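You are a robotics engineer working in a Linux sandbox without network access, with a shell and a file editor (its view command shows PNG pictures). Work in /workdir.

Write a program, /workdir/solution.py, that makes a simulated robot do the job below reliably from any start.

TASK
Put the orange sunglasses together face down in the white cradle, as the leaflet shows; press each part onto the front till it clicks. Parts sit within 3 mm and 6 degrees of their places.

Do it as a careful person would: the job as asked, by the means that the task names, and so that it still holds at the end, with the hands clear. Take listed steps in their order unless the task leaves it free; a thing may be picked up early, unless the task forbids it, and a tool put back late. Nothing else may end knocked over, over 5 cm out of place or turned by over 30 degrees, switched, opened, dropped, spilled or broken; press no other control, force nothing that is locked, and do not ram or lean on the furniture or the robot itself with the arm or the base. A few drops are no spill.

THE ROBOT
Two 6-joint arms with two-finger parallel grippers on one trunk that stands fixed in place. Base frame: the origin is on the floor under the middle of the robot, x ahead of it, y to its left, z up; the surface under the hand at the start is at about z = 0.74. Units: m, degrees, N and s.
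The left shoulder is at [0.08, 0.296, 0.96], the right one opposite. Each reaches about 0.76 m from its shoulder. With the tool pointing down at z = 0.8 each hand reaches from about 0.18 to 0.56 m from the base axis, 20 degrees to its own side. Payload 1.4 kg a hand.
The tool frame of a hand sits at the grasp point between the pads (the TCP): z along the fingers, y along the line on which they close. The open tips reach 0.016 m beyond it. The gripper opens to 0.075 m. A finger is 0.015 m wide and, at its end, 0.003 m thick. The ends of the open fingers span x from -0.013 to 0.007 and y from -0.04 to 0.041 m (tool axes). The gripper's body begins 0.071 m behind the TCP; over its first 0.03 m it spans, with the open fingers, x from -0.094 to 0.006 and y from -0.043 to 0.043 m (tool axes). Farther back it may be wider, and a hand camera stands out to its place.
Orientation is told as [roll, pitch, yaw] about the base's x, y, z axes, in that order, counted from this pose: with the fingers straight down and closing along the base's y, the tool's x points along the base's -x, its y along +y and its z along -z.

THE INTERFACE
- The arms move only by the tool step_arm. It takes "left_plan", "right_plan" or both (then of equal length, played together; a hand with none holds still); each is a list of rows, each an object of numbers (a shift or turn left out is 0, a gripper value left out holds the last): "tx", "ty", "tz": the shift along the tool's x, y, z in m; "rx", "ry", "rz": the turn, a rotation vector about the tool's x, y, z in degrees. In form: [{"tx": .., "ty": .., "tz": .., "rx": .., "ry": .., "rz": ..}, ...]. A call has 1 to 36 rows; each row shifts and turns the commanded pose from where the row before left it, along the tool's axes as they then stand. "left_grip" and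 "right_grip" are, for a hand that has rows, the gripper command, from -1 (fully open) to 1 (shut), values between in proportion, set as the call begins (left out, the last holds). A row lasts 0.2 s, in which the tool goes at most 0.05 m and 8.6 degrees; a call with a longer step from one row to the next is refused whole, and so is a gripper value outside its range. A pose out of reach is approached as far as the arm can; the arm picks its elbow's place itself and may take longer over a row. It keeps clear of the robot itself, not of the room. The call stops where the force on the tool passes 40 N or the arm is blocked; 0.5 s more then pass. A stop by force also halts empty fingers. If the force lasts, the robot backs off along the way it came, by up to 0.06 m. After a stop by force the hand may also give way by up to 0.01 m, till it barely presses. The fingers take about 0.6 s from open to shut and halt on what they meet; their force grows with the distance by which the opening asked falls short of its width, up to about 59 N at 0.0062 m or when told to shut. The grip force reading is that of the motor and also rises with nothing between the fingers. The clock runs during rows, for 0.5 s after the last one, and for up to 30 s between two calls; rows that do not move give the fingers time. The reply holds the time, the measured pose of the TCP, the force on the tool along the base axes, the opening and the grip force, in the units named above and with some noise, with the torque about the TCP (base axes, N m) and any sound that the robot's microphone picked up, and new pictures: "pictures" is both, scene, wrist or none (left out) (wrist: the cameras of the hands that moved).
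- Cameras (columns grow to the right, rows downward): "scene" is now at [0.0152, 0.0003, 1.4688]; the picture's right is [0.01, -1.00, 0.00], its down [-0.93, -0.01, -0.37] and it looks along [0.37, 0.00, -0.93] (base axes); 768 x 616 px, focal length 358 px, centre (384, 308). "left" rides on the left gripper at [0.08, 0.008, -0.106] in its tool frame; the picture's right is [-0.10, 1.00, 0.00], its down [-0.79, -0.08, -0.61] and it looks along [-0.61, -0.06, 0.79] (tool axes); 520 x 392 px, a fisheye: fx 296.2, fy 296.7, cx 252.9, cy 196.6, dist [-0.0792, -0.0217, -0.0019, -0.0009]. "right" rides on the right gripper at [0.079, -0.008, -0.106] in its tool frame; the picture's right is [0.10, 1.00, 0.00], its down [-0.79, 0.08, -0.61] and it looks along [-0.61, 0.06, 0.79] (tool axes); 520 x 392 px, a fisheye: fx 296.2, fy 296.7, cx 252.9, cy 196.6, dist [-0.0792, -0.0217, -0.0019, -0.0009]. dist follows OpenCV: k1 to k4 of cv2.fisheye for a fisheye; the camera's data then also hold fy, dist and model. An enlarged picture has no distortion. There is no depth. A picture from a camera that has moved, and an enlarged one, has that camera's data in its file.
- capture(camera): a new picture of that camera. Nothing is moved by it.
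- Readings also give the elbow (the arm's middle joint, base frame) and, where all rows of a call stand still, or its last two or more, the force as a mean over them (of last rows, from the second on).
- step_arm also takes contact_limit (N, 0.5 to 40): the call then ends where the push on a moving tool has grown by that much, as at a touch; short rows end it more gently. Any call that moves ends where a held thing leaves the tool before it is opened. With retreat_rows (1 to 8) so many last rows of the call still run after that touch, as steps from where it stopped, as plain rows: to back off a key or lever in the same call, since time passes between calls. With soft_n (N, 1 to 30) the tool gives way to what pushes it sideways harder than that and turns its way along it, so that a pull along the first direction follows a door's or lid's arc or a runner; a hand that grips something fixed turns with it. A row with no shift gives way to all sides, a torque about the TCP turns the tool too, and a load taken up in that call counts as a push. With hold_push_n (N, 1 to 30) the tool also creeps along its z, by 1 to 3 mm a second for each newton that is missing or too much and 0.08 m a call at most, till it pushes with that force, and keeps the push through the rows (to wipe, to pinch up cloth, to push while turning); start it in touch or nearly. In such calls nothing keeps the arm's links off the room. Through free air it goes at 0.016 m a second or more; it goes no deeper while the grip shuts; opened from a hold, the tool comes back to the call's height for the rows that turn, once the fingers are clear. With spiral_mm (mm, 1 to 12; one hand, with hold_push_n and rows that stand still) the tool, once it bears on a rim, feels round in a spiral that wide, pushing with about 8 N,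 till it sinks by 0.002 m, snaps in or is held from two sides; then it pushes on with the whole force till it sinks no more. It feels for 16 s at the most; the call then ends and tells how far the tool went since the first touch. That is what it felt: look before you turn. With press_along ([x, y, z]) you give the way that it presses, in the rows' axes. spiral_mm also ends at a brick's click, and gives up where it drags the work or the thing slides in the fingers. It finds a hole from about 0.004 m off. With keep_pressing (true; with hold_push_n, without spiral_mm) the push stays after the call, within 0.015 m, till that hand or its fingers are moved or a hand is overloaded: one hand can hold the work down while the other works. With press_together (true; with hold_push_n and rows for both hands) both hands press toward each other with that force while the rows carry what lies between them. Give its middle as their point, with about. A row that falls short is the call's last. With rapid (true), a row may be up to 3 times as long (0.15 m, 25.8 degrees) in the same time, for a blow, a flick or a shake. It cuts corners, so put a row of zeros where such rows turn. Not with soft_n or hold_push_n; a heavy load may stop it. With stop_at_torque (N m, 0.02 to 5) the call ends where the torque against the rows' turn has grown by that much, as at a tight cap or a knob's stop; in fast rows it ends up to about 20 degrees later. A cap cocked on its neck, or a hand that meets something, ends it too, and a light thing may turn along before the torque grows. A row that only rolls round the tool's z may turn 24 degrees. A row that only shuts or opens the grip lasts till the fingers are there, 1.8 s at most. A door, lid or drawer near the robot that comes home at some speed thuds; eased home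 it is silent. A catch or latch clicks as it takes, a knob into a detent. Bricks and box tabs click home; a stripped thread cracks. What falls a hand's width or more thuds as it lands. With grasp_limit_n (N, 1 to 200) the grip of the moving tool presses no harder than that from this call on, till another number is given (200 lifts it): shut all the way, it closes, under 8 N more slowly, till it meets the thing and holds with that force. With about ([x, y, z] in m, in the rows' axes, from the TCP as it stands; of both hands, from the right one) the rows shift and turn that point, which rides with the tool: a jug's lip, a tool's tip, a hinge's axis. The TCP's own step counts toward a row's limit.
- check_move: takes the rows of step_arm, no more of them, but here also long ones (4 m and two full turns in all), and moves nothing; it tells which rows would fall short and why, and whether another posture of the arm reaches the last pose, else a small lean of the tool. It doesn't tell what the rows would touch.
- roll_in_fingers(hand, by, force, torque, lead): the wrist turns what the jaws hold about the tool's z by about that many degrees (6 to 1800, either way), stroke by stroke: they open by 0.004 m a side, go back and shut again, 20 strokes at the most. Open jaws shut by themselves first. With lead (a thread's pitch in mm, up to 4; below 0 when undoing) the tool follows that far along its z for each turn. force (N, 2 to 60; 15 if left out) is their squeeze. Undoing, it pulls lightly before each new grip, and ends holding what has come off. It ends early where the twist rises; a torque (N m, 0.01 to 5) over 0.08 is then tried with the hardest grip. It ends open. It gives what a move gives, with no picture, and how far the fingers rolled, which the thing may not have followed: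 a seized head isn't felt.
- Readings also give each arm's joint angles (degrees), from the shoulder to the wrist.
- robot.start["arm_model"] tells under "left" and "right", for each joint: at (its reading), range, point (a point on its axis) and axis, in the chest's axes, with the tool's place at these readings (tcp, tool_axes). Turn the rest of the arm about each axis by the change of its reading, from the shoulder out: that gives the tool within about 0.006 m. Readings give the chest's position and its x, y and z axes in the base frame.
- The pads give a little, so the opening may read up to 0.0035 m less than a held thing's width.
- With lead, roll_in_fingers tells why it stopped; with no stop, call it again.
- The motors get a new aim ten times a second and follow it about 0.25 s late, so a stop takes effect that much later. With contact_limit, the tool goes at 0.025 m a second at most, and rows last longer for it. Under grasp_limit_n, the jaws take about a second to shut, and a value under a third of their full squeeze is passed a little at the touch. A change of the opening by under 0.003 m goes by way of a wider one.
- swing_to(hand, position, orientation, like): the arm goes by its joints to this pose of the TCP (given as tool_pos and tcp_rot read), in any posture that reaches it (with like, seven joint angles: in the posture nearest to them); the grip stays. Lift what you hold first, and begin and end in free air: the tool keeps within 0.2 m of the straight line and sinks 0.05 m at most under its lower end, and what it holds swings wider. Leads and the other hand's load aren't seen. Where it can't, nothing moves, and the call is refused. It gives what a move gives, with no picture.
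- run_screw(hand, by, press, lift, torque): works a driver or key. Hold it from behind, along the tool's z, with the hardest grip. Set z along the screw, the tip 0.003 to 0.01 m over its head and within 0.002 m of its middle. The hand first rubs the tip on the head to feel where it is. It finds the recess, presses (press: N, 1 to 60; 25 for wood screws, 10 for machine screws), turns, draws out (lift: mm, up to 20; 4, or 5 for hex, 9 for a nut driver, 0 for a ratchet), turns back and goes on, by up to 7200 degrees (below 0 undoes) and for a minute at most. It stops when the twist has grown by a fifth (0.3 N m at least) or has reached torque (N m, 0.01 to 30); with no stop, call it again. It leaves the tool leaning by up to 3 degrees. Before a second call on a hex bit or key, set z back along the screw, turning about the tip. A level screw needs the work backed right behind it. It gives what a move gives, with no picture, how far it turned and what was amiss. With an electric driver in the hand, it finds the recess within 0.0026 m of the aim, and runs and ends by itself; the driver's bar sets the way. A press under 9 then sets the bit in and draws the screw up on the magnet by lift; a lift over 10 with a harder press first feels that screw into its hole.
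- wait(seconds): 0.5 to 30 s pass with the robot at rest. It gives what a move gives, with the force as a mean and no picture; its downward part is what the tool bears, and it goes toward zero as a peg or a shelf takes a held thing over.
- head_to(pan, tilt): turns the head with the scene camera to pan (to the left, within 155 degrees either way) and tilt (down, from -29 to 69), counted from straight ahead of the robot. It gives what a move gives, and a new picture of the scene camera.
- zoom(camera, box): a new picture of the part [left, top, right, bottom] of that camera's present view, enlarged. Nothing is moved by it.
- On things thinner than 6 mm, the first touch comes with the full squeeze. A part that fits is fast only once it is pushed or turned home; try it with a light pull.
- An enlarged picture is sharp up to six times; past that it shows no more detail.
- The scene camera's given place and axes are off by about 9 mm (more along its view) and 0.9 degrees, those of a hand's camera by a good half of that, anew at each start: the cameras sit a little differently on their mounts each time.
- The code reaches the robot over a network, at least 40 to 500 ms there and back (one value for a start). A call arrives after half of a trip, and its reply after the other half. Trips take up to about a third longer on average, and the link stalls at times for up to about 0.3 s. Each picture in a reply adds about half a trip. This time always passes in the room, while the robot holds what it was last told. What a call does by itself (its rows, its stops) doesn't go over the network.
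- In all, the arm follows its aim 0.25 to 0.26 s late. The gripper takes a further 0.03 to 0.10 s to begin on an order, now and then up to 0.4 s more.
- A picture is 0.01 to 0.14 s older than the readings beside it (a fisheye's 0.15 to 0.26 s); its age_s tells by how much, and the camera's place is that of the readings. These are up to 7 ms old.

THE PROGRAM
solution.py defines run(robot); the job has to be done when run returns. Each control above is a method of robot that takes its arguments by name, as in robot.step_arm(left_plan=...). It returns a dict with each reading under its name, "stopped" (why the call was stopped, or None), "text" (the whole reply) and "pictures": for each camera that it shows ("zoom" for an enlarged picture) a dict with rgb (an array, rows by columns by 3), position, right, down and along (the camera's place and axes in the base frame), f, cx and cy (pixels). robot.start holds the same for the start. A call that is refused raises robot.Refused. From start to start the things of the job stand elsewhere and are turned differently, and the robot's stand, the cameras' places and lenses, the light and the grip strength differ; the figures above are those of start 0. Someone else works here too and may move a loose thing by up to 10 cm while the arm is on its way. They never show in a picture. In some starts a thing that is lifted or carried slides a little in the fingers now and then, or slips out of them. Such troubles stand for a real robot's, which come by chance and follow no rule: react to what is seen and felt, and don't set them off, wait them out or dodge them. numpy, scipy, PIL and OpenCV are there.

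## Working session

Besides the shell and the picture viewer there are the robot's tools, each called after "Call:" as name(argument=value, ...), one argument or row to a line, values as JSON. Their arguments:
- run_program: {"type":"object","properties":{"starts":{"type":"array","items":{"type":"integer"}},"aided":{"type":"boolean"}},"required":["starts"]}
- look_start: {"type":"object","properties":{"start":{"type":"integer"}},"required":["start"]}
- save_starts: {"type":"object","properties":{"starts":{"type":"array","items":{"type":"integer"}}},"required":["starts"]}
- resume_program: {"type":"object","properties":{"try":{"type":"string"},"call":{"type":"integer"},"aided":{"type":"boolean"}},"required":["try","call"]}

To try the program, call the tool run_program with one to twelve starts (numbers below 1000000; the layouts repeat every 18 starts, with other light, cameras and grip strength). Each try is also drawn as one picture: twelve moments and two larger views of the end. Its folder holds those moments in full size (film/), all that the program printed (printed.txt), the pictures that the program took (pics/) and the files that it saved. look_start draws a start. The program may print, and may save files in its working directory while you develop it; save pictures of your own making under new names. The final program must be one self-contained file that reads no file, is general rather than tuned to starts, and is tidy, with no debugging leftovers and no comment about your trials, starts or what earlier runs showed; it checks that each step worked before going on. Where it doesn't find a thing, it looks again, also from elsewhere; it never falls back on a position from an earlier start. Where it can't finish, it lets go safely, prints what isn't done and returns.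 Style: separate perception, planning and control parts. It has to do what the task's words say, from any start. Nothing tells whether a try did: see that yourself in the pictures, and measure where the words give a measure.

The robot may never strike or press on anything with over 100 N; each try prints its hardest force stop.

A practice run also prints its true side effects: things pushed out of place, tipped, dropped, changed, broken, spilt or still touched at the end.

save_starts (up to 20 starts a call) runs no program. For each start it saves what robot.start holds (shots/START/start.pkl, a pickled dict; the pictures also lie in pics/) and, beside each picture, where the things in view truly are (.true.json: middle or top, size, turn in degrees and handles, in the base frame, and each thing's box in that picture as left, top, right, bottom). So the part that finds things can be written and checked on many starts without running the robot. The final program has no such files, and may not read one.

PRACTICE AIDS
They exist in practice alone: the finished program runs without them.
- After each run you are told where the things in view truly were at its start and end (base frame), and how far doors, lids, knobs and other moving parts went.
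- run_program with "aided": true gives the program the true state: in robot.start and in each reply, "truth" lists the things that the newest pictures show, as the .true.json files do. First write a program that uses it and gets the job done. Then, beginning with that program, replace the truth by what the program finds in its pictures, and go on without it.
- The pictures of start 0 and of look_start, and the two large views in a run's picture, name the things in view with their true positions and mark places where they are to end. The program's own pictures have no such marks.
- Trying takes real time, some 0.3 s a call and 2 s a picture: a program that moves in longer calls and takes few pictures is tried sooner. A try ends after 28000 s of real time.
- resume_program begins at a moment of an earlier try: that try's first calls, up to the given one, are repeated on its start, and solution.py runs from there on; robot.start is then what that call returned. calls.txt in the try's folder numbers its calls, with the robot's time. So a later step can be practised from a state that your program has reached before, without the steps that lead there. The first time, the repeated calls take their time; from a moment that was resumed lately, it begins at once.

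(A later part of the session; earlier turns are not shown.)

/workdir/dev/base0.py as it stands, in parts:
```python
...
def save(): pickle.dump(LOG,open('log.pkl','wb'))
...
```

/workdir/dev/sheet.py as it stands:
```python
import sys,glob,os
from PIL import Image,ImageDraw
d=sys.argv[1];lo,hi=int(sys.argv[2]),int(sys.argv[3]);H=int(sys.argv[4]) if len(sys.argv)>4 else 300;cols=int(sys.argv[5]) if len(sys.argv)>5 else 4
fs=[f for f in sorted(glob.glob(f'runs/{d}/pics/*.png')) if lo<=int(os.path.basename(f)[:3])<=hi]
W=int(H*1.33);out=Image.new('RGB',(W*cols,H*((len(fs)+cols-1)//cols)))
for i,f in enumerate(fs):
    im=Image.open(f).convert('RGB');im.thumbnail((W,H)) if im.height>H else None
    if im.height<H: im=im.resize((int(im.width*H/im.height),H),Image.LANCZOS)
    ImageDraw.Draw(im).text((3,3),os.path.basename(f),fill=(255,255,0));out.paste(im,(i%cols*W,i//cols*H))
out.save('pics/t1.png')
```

View /workdir/runs/049_start3021/film.png

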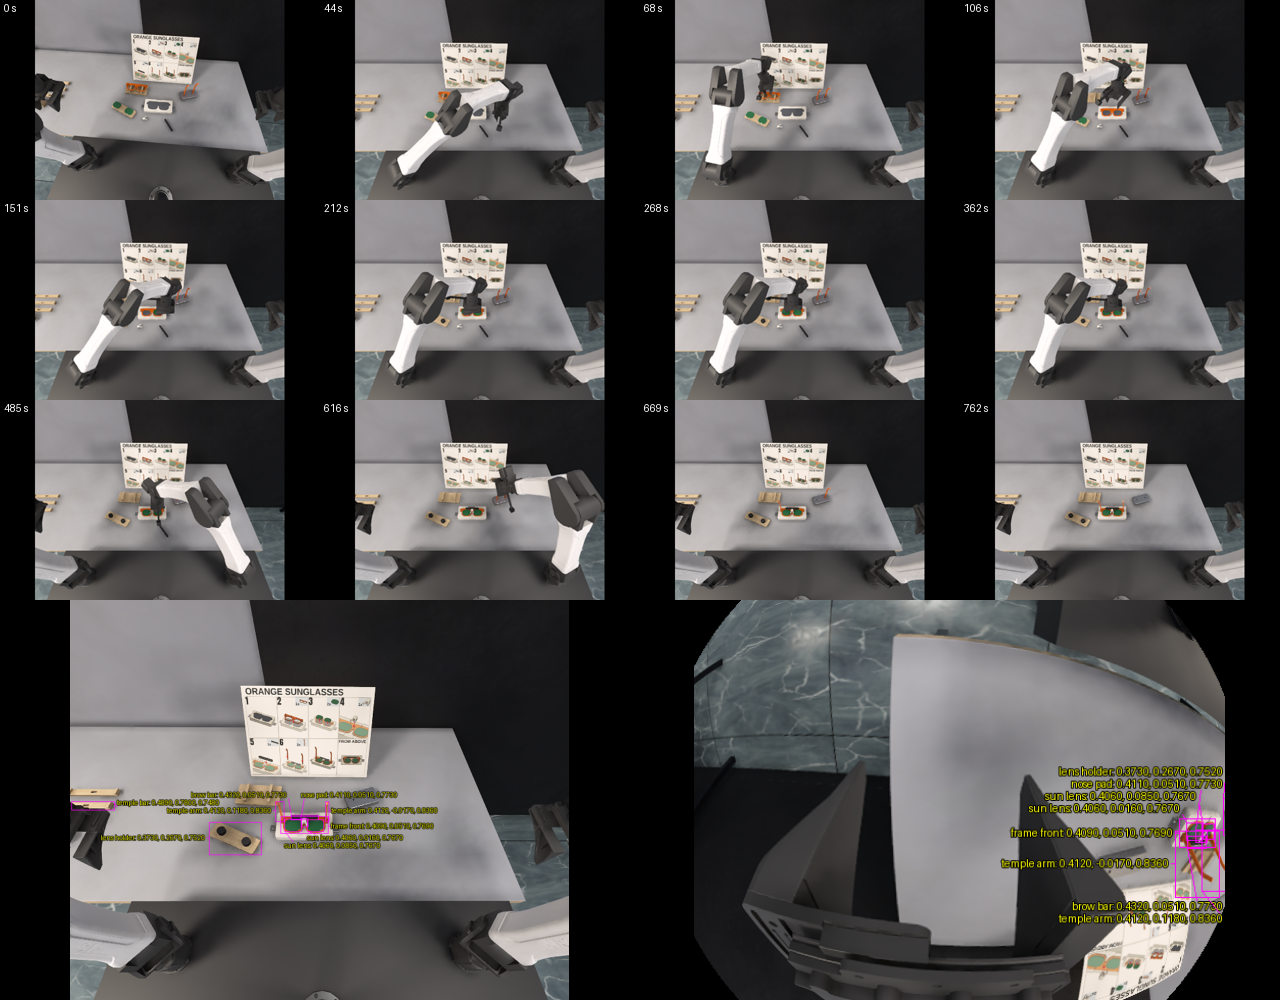

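View /workdir/pics/ends049.png

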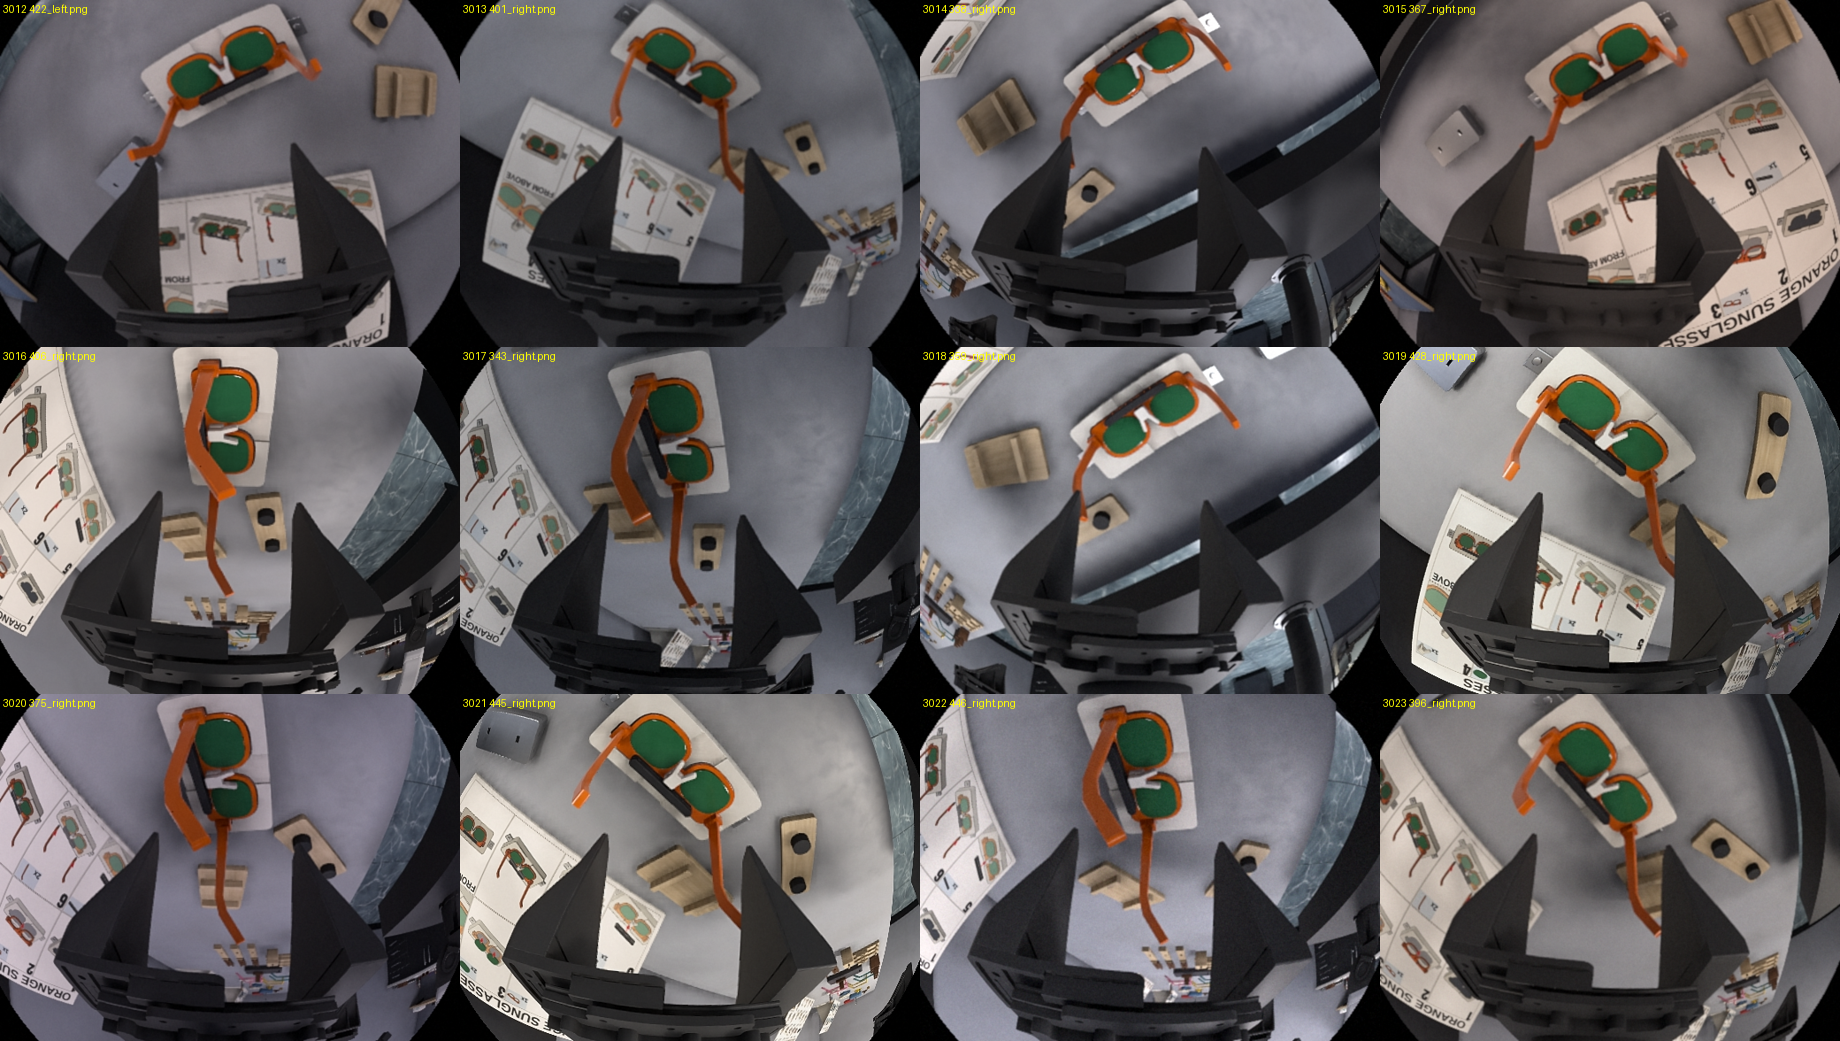

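Call:
run_program(
  starts=[3024,3025,3026,3027,3028,3029,3042,3043,3044,3045,3046,3047],
)

```text
start 3024: the program ran to its end; ended at 677 s after 344 calls; force stops 0; side effects: none; picture: runs/050_start3024/film.png
truly, at the start (base frame, m): frame front middle [0.533, 0.283, 0.771], turned -83.0 degrees; sun lens middle [0.328, 0.321, 0.766], turned -62.0 degrees; sun lens middle [0.371, 0.242, 0.766], turned -62.0 degrees; nose pad middle [0.365, -0.057, 0.746], turned 61.0 degrees; brow bar middle [0.561, 0.12, 0.746], turned 107.0 degrees; temple arm middle [0.478, -0.18, 0.82], turned -94.0 degrees; temple arm middle [0.474, -0.24, 0.82], turned -94.0 degrees; lens holder middle [0.349, 0.281, 0.752], turned -62.0 degrees; temple holder middle [0.485, -0.211, 0.75], turned -94.0 degrees; frame rest middle [0.53, 0.283, 0.752], turned -83.0 degrees; leaflet middle [0.752, -0.046, 0.873], turned -89.0 degrees
truly, at the end (base frame, m): frame front middle [0.461, 0.051, 0.769], turned -90.0 degrees; sun lens middle [0.458, 0.016, 0.767], turned -89.0 degrees; sun lens middle [0.458, 0.085, 0.767], turned -91.0 degrees; nose pad middle [0.463, 0.051, 0.773], turned -90.0 degrees; brow bar middle [0.484, 0.051, 0.773], turned 90.0 degrees; temple arm middle [0.463, 0.118, 0.836], turned -90.0 degrees; temple arm middle [0.464, -0.017, 0.836], turned -90.0 degrees; lens holder middle [0.349, 0.281, 0.752], turned -62.0 degrees; temple holder middle [0.485, -0.211, 0.75], turned -94.0 degrees; frame rest middle [0.53, 0.283, 0.752], turned -83.0 degrees; temple bar middle [0.485, 0.78, 0.748], turned -90.0 degrees

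start 3025: the program ran to its end; ended at 856 s after 397 calls; force stops 0; side effects: none; picture: runs/050_start3025/film.png
truly, at the start (base frame, m): frame front middle [0.438, 0.137, 0.771], turned -70.0 degrees; sun lens middle [0.233, 0.176, 0.766], turned -97.0 degrees; sun lens middle [0.222, 0.087, 0.766], turned -97.0 degrees; nose pad middle [0.359, -0.325, 0.746], turned 134.0 degrees; brow bar middle [0.248, -0.066, 0.746], turned -55.0 degrees; temple arm middle [0.453, -0.165, 0.82], turned -82.0 degrees; temple arm middle [0.461, -0.224, 0.82], turned -82.0 degrees; lens holder middle [0.227, 0.132, 0.752], turned -97.0 degrees; frame rest middle [0.435, 0.136, 0.752], turned -70.0 degrees; leaflet middle [0.671, -0.031, 0.873], turned -85.0 degrees; temple holder middle [0.466, -0.193, 0.75], turned -82.0 degrees
truly, at the end (base frame, m): frame front middle [0.359, -0.05, 0.769], turned -90.0 degrees; sun lens middle [0.356, -0.084, 0.767], turned 90.0 degrees; sun lens middle [0.356, -0.015, 0.767], turned 91.0 degrees; nose pad middle [0.362, -0.05, 0.773], turned -90.0 degrees; brow bar middle [0.382, -0.05, 0.773], turned 91.0 degrees; temple arm middle [0.362, 0.018, 0.836], turned -90.0 degrees; temple arm middle [0.363, -0.117, 0.836], turned -90.0 degrees; head block middle [0.317, 0.7, 0.766], turned -90.0 degrees; temple bar middle [0.385, 0.68, 0.748], turned -90.0 degrees; temple bar middle [0.439, 0.68, 0.748], turned -90.0 degrees; tier beam middle [0.262, 0.779, 0.752], turned -90.0 degrees; temple bar middle [0.493, 0.68, 0.748], turned -90.0 degrees; tier beam middle [0.262, 0.837, 0.752], turned -90.0 degrees; lens holder middle [0.227, 0.131, 0.752], turned -97.0 degrees; temple holder middle [0.466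, -0.193, 0.75], turned -82.0 degrees
Setback with the front: the front slipped out of the fingers.
Setback with the front: the front slipped out of the fingers.
Setback with the front: the front slipped out of the fingers.

start 3026: the program ran to its end; ended at 642 s after 289 calls; force stops 0; side effects: none; picture: runs/050_start3026/film.png
truly, at the start (base frame, m): frame front middle [0.532, 0.232, 0.771], turned -104.0 degrees; sun lens middle [0.298, 0.231, 0.766], turned -73.0 degrees; sun lens middle [0.324, 0.145, 0.766], turned -73.0 degrees; nose pad middle [0.314, -0.27, 0.746], turned -41.0 degrees; brow bar middle [0.466, -0.303, 0.746], turned -3.0 degrees; temple arm middle [0.536, -0.155, 0.82], turned -97.0 degrees; temple arm middle [0.529, -0.214, 0.82], turned -97.0 degrees; lens holder middle [0.311, 0.188, 0.752], turned -73.0 degrees; frame rest middle [0.529, 0.233, 0.752], turned -104.0 degrees; leaflet middle [0.731, 0.064, 0.873], turned -84.0 degrees; temple holder middle [0.542, -0.185, 0.75], turned -97.0 degrees
truly, at the end (base frame, m): frame front middle [0.46, 0.0, 0.769], turned -90.0 degrees; sun lens middle [0.457, -0.034, 0.767], turned -91.0 degrees; sun lens middle [0.458, 0.035, 0.767], turned -91.0 degrees; nose pad middle [0.462, 0.0, 0.773], turned -90.0 degrees; brow bar middle [0.483, 0.0, 0.773], turned 90.0 degrees; temple arm middle [0.464, 0.068, 0.836], turned -91.0 degrees; temple arm middle [0.463, -0.068, 0.836], turned -90.0 degrees; lens holder middle [0.311, 0.188, 0.752], turned -73.0 degrees; temple bar middle [0.485, 0.73, 0.748], turned -90.0 degrees; tier beam middle [0.362, 0.829, 0.752], turned -90.0 degrees; temple bar middle [0.539, 0.73, 0.748], turned -90.0 degrees

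start 3027: the program ran to its end; ended at 919 s after 392 calls; force stops 0; side effects: none; picture: runs/050_start3027/film.png
truly, at the start (base frame, m): frame front middle [0.532, 0.377, 0.771], turned -62.0 degrees; sun lens middle [0.375, 0.278, 0.766], turned -107.0 degrees; sun lens middle [0.349, 0.192, 0.766], turned -107.0 degrees; nose pad middle [0.554, 0.219, 0.746], turned 28.0 degrees; brow bar middle [0.349, -0.092, 0.746], turned 49.0 degrees; temple arm middle [0.437, -0.075, 0.82], turned -59.0 degrees; temple arm middle [0.469, -0.126, 0.82], turned -59.0 degrees; lens holder middle [0.362, 0.235, 0.752], turned -107.0 degrees; frame rest middle [0.529, 0.376, 0.752], turned -62.0 degrees; temple holder middle [0.461, -0.096, 0.75], turned -59.0 degrees; head block middle [0.417, 0.85, 0.766], turned -90.0 degrees
truly, at the end (base frame, m): frame front middle [0.461, 0.1, 0.769], turned -90.0 degrees; sun lens middle [0.458, 0.066, 0.767], turned 90.0 degrees; sun lens middle [0.457, 0.135, 0.767], turned 91.0 degrees; nose pad middle [0.463, 0.1, 0.773], turned -90.0 degrees; brow bar middle [0.484, 0.1, 0.773], turned 90.0 degrees; temple arm middle [0.463, 0.168, 0.836], turned -89.0 degrees; temple arm middle [0.464, 0.033, 0.836], turned -90.0 degrees; lens holder middle [0.362, 0.235, 0.752], turned -107.0 degrees; frame rest middle [0.529, 0.376, 0.752], turned -62.0 degrees
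Setback with the left temple: the left hand fell short.

start 3028: the program ran to its end; ended at 626 s after 302 calls; force stops 0; side effects: none; picture: runs/050_start3028/film.png
truly, at the start (base frame, m): frame front middle [0.485, 0.251, 0.771], turned -56.0 degrees; sun lens middle [0.252, 0.279, 0.766], turned -88.0 degrees; sun lens middle [0.256, 0.189, 0.766], turned -88.0 degrees; nose pad middle [0.348, -0.143, 0.746], turned 25.0 degrees; brow bar middle [0.547, 0.054, 0.746], turned 73.0 degrees; temple arm middle [0.48, -0.109, 0.82], turned -84.0 degrees; temple arm middle [0.487, -0.168, 0.82], turned -84.0 degrees; lens holder middle [0.254, 0.234, 0.752], turned -88.0 degrees; frame rest middle [0.483, 0.249, 0.752], turned -56.0 degrees; temple holder middle [0.492, -0.138, 0.75], turned -84.0 degrees
truly, at the end (base frame, m): frame front middle [0.41, 0.1, 0.769], turned -90.0 degrees; sun lens middle [0.407, 0.066, 0.767], turned 90.0 degrees; sun lens middle [0.407, 0.135, 0.767], turned -90.0 degrees; nose pad middle [0.412, 0.1, 0.773], turned -90.0 degrees; brow bar middle [0.433, 0.1, 0.773], turned 89.0 degrees; temple arm middle [0.413, 0.168, 0.836], turned -90.0 degrees; temple arm middle [0.413, 0.033, 0.836], turned -90.0 degrees; lens holder middle [0.254, 0.234, 0.752], turned -88.0 degrees; frame rest middle [0.483, 0.249, 0.752], turned -56.0 degrees

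start 3029: the program ran to its end; ended at 649 s after 322 calls; force stops 0; side effects: none; picture: runs/050_start3029/film.png
truly, at the start (base frame, m): frame front middle [0.469, 0.292, 0.771], turned -99.0 degrees; sun lens middle [0.366, 0.344, 0.766], turned -104.0 degrees; sun lens middle [0.344, 0.256, 0.766], turned -104.0 degrees; nose pad middle [0.298, -0.045, 0.746], turned 24.0 degrees; brow bar middle [0.446, -0.308, 0.746], turned 77.0 degrees; temple arm middle [0.383, -0.144, 0.82], turned -60.0 degrees; temple arm middle [0.414, -0.195, 0.82], turned -60.0 degrees; lens holder middle [0.355, 0.3, 0.752], turned -104.0 degrees; frame rest middle [0.466, 0.293, 0.752], turned -99.0 degrees; temple holder middle [0.406, -0.165, 0.75], turned -60.0 degrees; head block middle [0.367, 0.8, 0.766], turned -90.0 degrees; temple bar middle [0.435, 0.78, 0.748], turned -90.0 degrees; temple bar middle [0.489, 0.78, 0.748], turned -90.0 degrees
truly, at the end (base frame, m): frame front middle [0.411, 0.051, 0.769], turned -90.0 degrees; sun lens middle [0.408, 0.016, 0.767], turned 90.0 degrees; sun lens middle [0.408, 0.085, 0.767], turned 91.0 degrees; nose pad middle [0.413, 0.05, 0.773], turned -87.0 degrees; brow bar middle [0.434, 0.051, 0.773], turned -90.0 degrees; temple arm middle [0.414, 0.118, 0.836], turned -90.0 degrees; temple arm middle [0.414, -0.017, 0.836], turned -90.0 degrees; lens holder middle [0.355, 0.3, 0.752], turned -104.0 degrees; frame rest middle [0.466, 0.293, 0.752], turned -99.0 degrees; temple bar middle [0.435, 0.78, 0.748], turned -90.0 degrees; temple holder middle [0.406, -0.165, 0.75], turned -60.0 degrees; temple bar middle [0.489, 0.78, 0.748], turned -90.0 degrees

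start 3042: the program ran to its end; ended at 663 s after 311 calls; force stops 0; side effects: none; picture: runs/050_start3042/film.png
truly, at the start (base frame, m): frame front middle [0.533, 0.283, 0.771], turned -83.0 degrees; sun lens middle [0.328, 0.321, 0.766], turned -62.0 degrees; sun lens middle [0.371, 0.242, 0.766], turned -62.0 degrees; nose pad middle [0.365, -0.057, 0.746], turned 61.0 degrees; brow bar middle [0.561, 0.12, 0.746], turned 107.0 degrees; temple arm middle [0.478, -0.18, 0.82], turned -94.0 degrees; temple arm middle [0.474, -0.24, 0.82], turned -94.0 degrees; lens holder middle [0.349, 0.281, 0.752], turned -62.0 degrees; frame rest middle [0.53, 0.283, 0.752], turned -83.0 degrees; temple holder middle [0.485, -0.21, 0.75], turned -94.0 degrees
truly, at the end (base frame, m): frame front middle [0.461, 0.05, 0.769], turned -90.0 degrees; sun lens middle [0.458, 0.015, 0.767], turned -90.0 degrees; sun lens middle [0.458, 0.084, 0.767], turned -91.0 degrees; nose pad middle [0.463, 0.05, 0.773], turned -90.0 degrees; brow bar middle [0.484, 0.05, 0.773], turned 90.0 degrees; temple arm middle [0.464, 0.117, 0.836], turned -90.0 degrees; temple arm middle [0.464, -0.018, 0.836], turned -90.0 degrees; lens holder middle [0.349, 0.281, 0.752], turned -62.0 degrees; temple holder middle [0.485, -0.21, 0.75], turned -94.0 degrees; frame rest middle [0.53, 0.283, 0.752], turned -83.0 degrees; temple bar middle [0.485, 0.78, 0.748], turned -90.0 degrees

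start 3043: the program ran to its end; ended at 935 s after 412 calls; force stops 0; side effects: none; picture: runs/050_start3043/film.png
truly, at the start (base frame, m): frame front middle [0.438, 0.137, 0.771], turned -70.0 degrees; sun lens middle [0.232, 0.176, 0.766], turned -97.0 degrees; sun lens middle [0.222, 0.087, 0.766], turned -97.0 degrees; nose pad middle [0.359, -0.325, 0.746], turned 134.0 degrees; brow bar middle [0.248, -0.066, 0.746], turned -55.0 degrees; temple arm middle [0.453, -0.164, 0.82], turned -82.0 degrees; temple arm middle [0.461, -0.224, 0.82], turned -82.0 degrees; lens holder middle [0.227, 0.132, 0.752], turned -97.0 degrees; frame rest middle [0.435, 0.136, 0.752], turned -70.0 degrees; temple holder middle [0.466, -0.193, 0.75], turned -82.0 degrees; leaflet middle [0.671, -0.031, 0.873], turned -85.0 degrees
truly, at the end (base frame, m): frame front middle [0.36, -0.049, 0.769], turned -90.0 degrees; sun lens middle [0.357, -0.083, 0.767], turned 90.0 degrees; sun lens middle [0.357, -0.014, 0.767], turned 91.0 degrees; nose pad middle [0.362, -0.049, 0.773], turned -89.0 degrees; brow bar middle [0.383, -0.049, 0.773], turned 90.0 degrees; temple arm middle [0.363, 0.019, 0.836], turned -90.0 degrees; temple arm middle [0.364, -0.116, 0.836], turned -90.0 degrees; head block middle [0.317, 0.7, 0.766], turned -90.0 degrees; temple bar middle [0.385, 0.68, 0.748], turned -90.0 degrees; temple bar middle [0.439, 0.68, 0.748], turned -90.0 degrees; tier beam middle [0.262, 0.779, 0.752], turned -90.0 degrees; temple bar middle [0.493, 0.68, 0.748], turned -90.0 degrees; lens holder middle [0.227, 0.132, 0.752], turned -96.0 degrees; temple holder middle [0.466, -0.193, 0.75], turned -82.0 degrees

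start 3044: the program ran to its end; ended at 581 s after 277 calls; force stops 0; side effects: none; picture: runs/050_start3044/film.png
truly, at the start (base frame, m): frame front middle [0.532, 0.232, 0.771], turned -104.0 degrees; sun lens middle [0.298, 0.231, 0.766], turned -73.0 degrees; sun lens middle [0.324, 0.145, 0.766], turned -73.0 degrees; nose pad middle [0.314, -0.27, 0.746], turned -41.0 degrees; brow bar middle [0.466, -0.303, 0.746], turned -3.0 degrees; temple arm middle [0.536, -0.155, 0.82], turned -97.0 degrees; temple arm middle [0.529, -0.214, 0.82], turned -97.0 degrees; lens holder middle [0.311, 0.188, 0.752], turned -73.0 degrees; frame rest middle [0.529, 0.233, 0.752], turned -104.0 degrees
truly, at the end (base frame, m): frame front middle [0.46, 0.0, 0.769], turned -90.0 degrees; sun lens middle [0.458, -0.034, 0.767], turned -89.0 degrees; sun lens middle [0.457, 0.035, 0.767], turned -89.0 degrees; nose pad middle [0.463, 0.0, 0.773], turned -90.0 degrees; brow bar middle [0.483, 0.001, 0.773], turned 90.0 degrees; temple arm middle [0.463, 0.068, 0.836], turned -90.0 degrees; temple arm middle [0.464, -0.067, 0.836], turned -90.0 degrees; head block middle [0.417, 0.75, 0.766], turned -90.0 degrees; lens holder middle [0.311, 0.188, 0.752], turned -73.0 degrees; temple bar middle [0.485, 0.73, 0.748], turned -90.0 degrees; tier beam middle [0.362, 0.829, 0.752], turned -90.0 degrees; temple bar middle [0.539, 0.73, 0.748], turned -90.0 degrees

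start 3045: the program ran to its end; ended at 629 s after 318 calls; force stops 0; side effects: none; picture: runs/050_start3045/film.png
truly, at the start (base frame, m): frame front middle [0.532, 0.377, 0.771], turned -62.0 degrees; sun lens middle [0.375, 0.278, 0.766], turned -107.0 degrees; sun lens middle [0.349, 0.192, 0.766], turned -107.0 degrees; nose pad middle [0.554, 0.219, 0.746], turned 28.0 degrees; brow bar middle [0.349, -0.093, 0.746], turned 49.0 degrees; temple arm middle [0.437, -0.075, 0.82], turned -59.0 degrees; temple arm middle [0.469, -0.127, 0.82], turned -59.0 degrees; lens holder middle [0.362, 0.235, 0.752], turned -107.0 degrees; frame rest middle [0.529, 0.376, 0.752], turned -62.0 degrees; temple holder middle [0.461, -0.096, 0.75], turned -59.0 degrees
truly, at the end (base frame, m): frame front middle [0.46, 0.1, 0.769], turned -90.0 degrees; sun lens middle [0.457, 0.066, 0.767], turned 91.0 degrees; sun lens middle [0.457, 0.135, 0.767], turned 90.0 degrees; nose pad middle [0.462, 0.1, 0.773], turned -90.0 degrees; brow bar middle [0.483, 0.1, 0.773], turned 90.0 degrees; temple arm middle [0.463, 0.168, 0.836], turned -90.0 degrees; temple arm middle [0.463, 0.033, 0.836], turned -90.0 degrees; lens holder middle [0.362, 0.234, 0.752], turned -107.0 degrees; frame rest middle [0.529, 0.376, 0.752], turned -62.0 degrees

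start 3046: the program ran to its end; ended at 734 s after 315 calls; force stops 0; side effects: none; picture: runs/050_start3046/film.png
truly, at the start (base frame, m): frame front middle [0.485, 0.251, 0.771], turned -56.0 degrees; sun lens middle [0.252, 0.279, 0.766], turned -88.0 degrees; sun lens middle [0.256, 0.189, 0.766], turned -88.0 degrees; nose pad middle [0.348, -0.143, 0.746], turned 25.0 degrees; brow bar middle [0.547, 0.054, 0.746], turned 73.0 degrees; temple arm middle [0.48, -0.109, 0.82], turned -84.0 degrees; temple arm middle [0.487, -0.168, 0.82], turned -84.0 degrees; lens holder middle [0.254, 0.234, 0.752], turned -88.0 degrees; frame rest middle [0.483, 0.249, 0.752], turned -56.0 degrees; temple holder middle [0.492, -0.138, 0.75], turned -84.0 degrees
truly, at the end (base frame, m): frame front middle [0.41, 0.1, 0.769], turned -90.0 degrees; sun lens middle [0.407, 0.066, 0.767], turned 91.0 degrees; sun lens middle [0.407, 0.135, 0.767], turned -90.0 degrees; nose pad middle [0.412, 0.1, 0.773], turned -89.0 degrees; brow bar middle [0.433, 0.1, 0.773], turned -90.0 degrees; temple arm middle [0.413, 0.167, 0.836], turned -88.0 degrees; temple arm middle [0.414, 0.033, 0.836], turned -90.0 degrees; lens holder middle [0.254, 0.234, 0.752], turned -88.0 degrees; frame rest middle [0.483, 0.249, 0.752], turned -56.0 degrees

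start 3047: the program ran to its end; ended at 733 s after 319 calls; force stops 0; side effects: none; picture: runs/050_start3047/film.png
truly, at the start (base frame, m): frame front middle [0.469, 0.292, 0.771], turned -99.0 degrees; sun lens middle [0.366, 0.344, 0.766], turned -104.0 degrees; sun lens middle [0.344, 0.257, 0.766], turned -104.0 degrees; nose pad middle [0.298, -0.045, 0.746], turned 24.0 degrees; brow bar middle [0.446, -0.308, 0.746], turned 77.0 degrees; temple arm middle [0.383, -0.143, 0.82], turned -60.0 degrees; temple arm middle [0.414, -0.195, 0.82], turned -60.0 degrees; lens holder middle [0.355, 0.3, 0.752], turned -104.0 degrees; frame rest middle [0.466, 0.293, 0.752], turned -99.0 degrees; temple holder middle [0.406, -0.165, 0.75], turned -60.0 degrees; leaflet middle [0.693, 0.061, 0.873], turned -101.0 degrees
truly, at the end (base frame, m): frame front middle [0.411, 0.05, 0.769], turned -90.0 degrees; sun lens middle [0.408, 0.016, 0.767], turned 91.0 degrees; sun lens middle [0.408, 0.085, 0.767], turned 89.0 degrees; nose pad middle [0.413, 0.051, 0.773], turned -90.0 degrees; brow bar middle [0.434, 0.05, 0.773], turned 90.0 degrees; temple arm middle [0.414, 0.118, 0.836], turned -90.0 degrees; temple arm middle [0.414, -0.017, 0.836], turned -90.0 degrees; lens holder middle [0.355, 0.3, 0.752], turned -104.0 degrees; frame rest middle [0.466, 0.293, 0.752], turned -99.0 degrees; temple bar middle [0.435, 0.78, 0.748], turned -90.0 degrees; temple holder middle [0.406, -0.165, 0.75], turned -60.0 degrees; temple bar middle [0.489, 0.78, 0.748], turned -90.0 degrees
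Setback with the brow bar: the brow bar is not where it was.
```

```bash
cd /workdir; cmp solution.py dev/final_049.py && cmp solution.py runs/050_start3047/solution.py && echo "same file as tried"; grep -n "open(\|pickle\|note(\|import \|print(" solution.py; grep -niE "start [0-9]|trial|debug|earlier run|TODO" solution.py; for d in runs/050_start*; do echo "$d: $(cat $d/printed.txt | tr '\n' ' ')"; done; python3 - <<'EOF'
import glob,os
from PIL import Image,ImageDraw
out=Image.new('RGB',(4*460,3*347))
for i,d in enumerate(sorted(glob.glob('runs/050_start*'))):
    f=[f for f in sorted(glob.glob(d+'/pics/*.png')) if f.endswith(('left.png','right.png'))][-1]
    im=Image.open(f).convert('RGB').resize((460,347));ImageDraw.Draw(im).text((3,3),d[-4:]+' '+os.path.basename(f),fill=(255,255,0));out.paste(im,(i%4*460,i//4*347))
out.save('pics/ends050.png')
EOF
python3 dev/sheet.py 050_start3025 40 135 220 6
```

```text
same file as tried
8:from contextlib import suppress
9:from itertools import product
11:import cv2
12:import numpy as np
13:from scipy.spatial.transform import Rotation
2247:                print(f"Setback with the {step.name}: {trouble}.")
2268:                print("A part popped out and was not heard to click in again.")
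2270:            print(f"Stopped, as {trouble}. Not fitted: {', '.join(step.name for step in undone) or 'nothing'}.")
runs/050_start3024: 
runs/050_start3025: Setback with the front: the front slipped out of the fingers. Setback with the front: the front slipped out of the fingers. Setback with the front: the front slipped out of the fingers. 
runs/050_start3026: 
runs/050_start3027: Setback with the left temple: the left hand fell short. 
runs/050_start3028: 
runs/050_start3029: 
runs/050_start3042: 
runs/050_start3043: 
runs/050_start3044: 
runs/050_start3045: 
runs/050_start3046: 
runs/050_start3047: Setback with the brow bar: the brow bar is not where it was. 
```

View /workdir/pics/ends050.png

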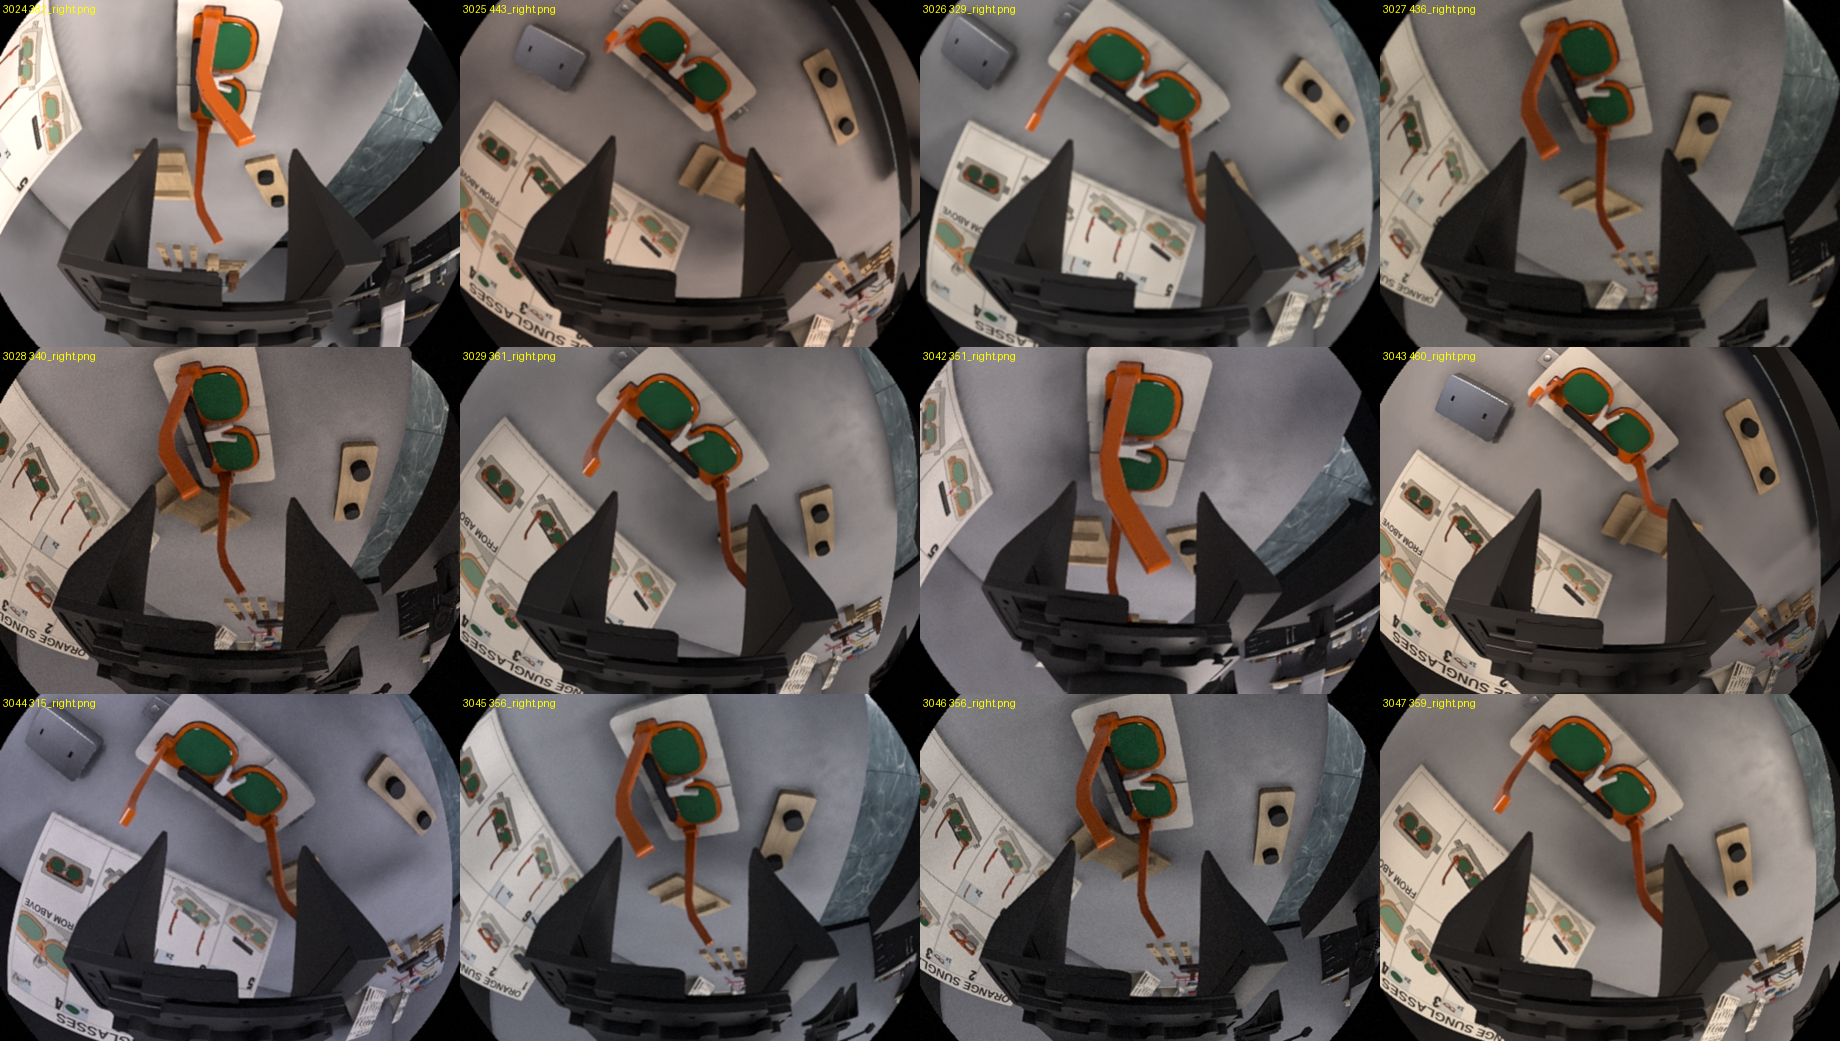

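View /workdir/pics/t1.png

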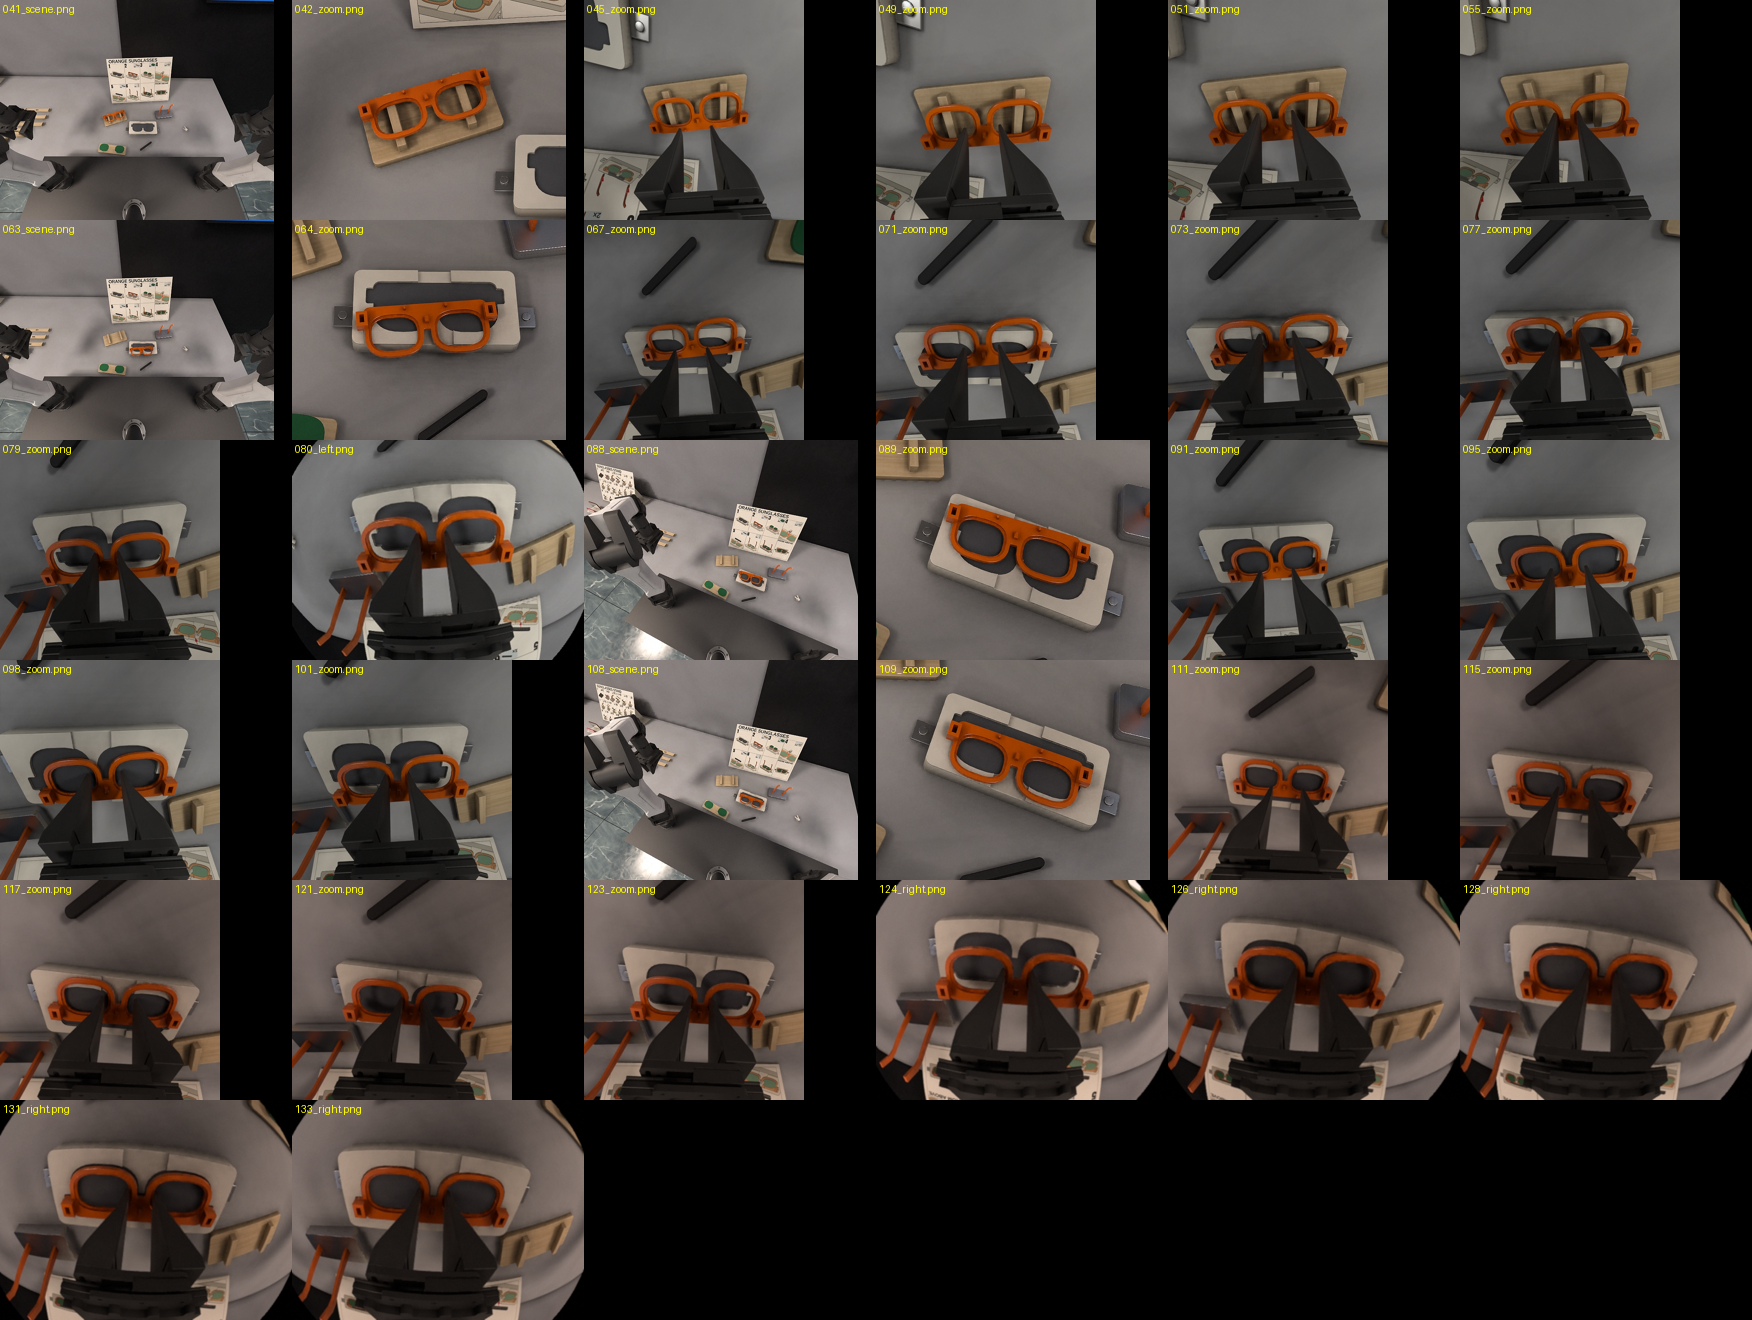

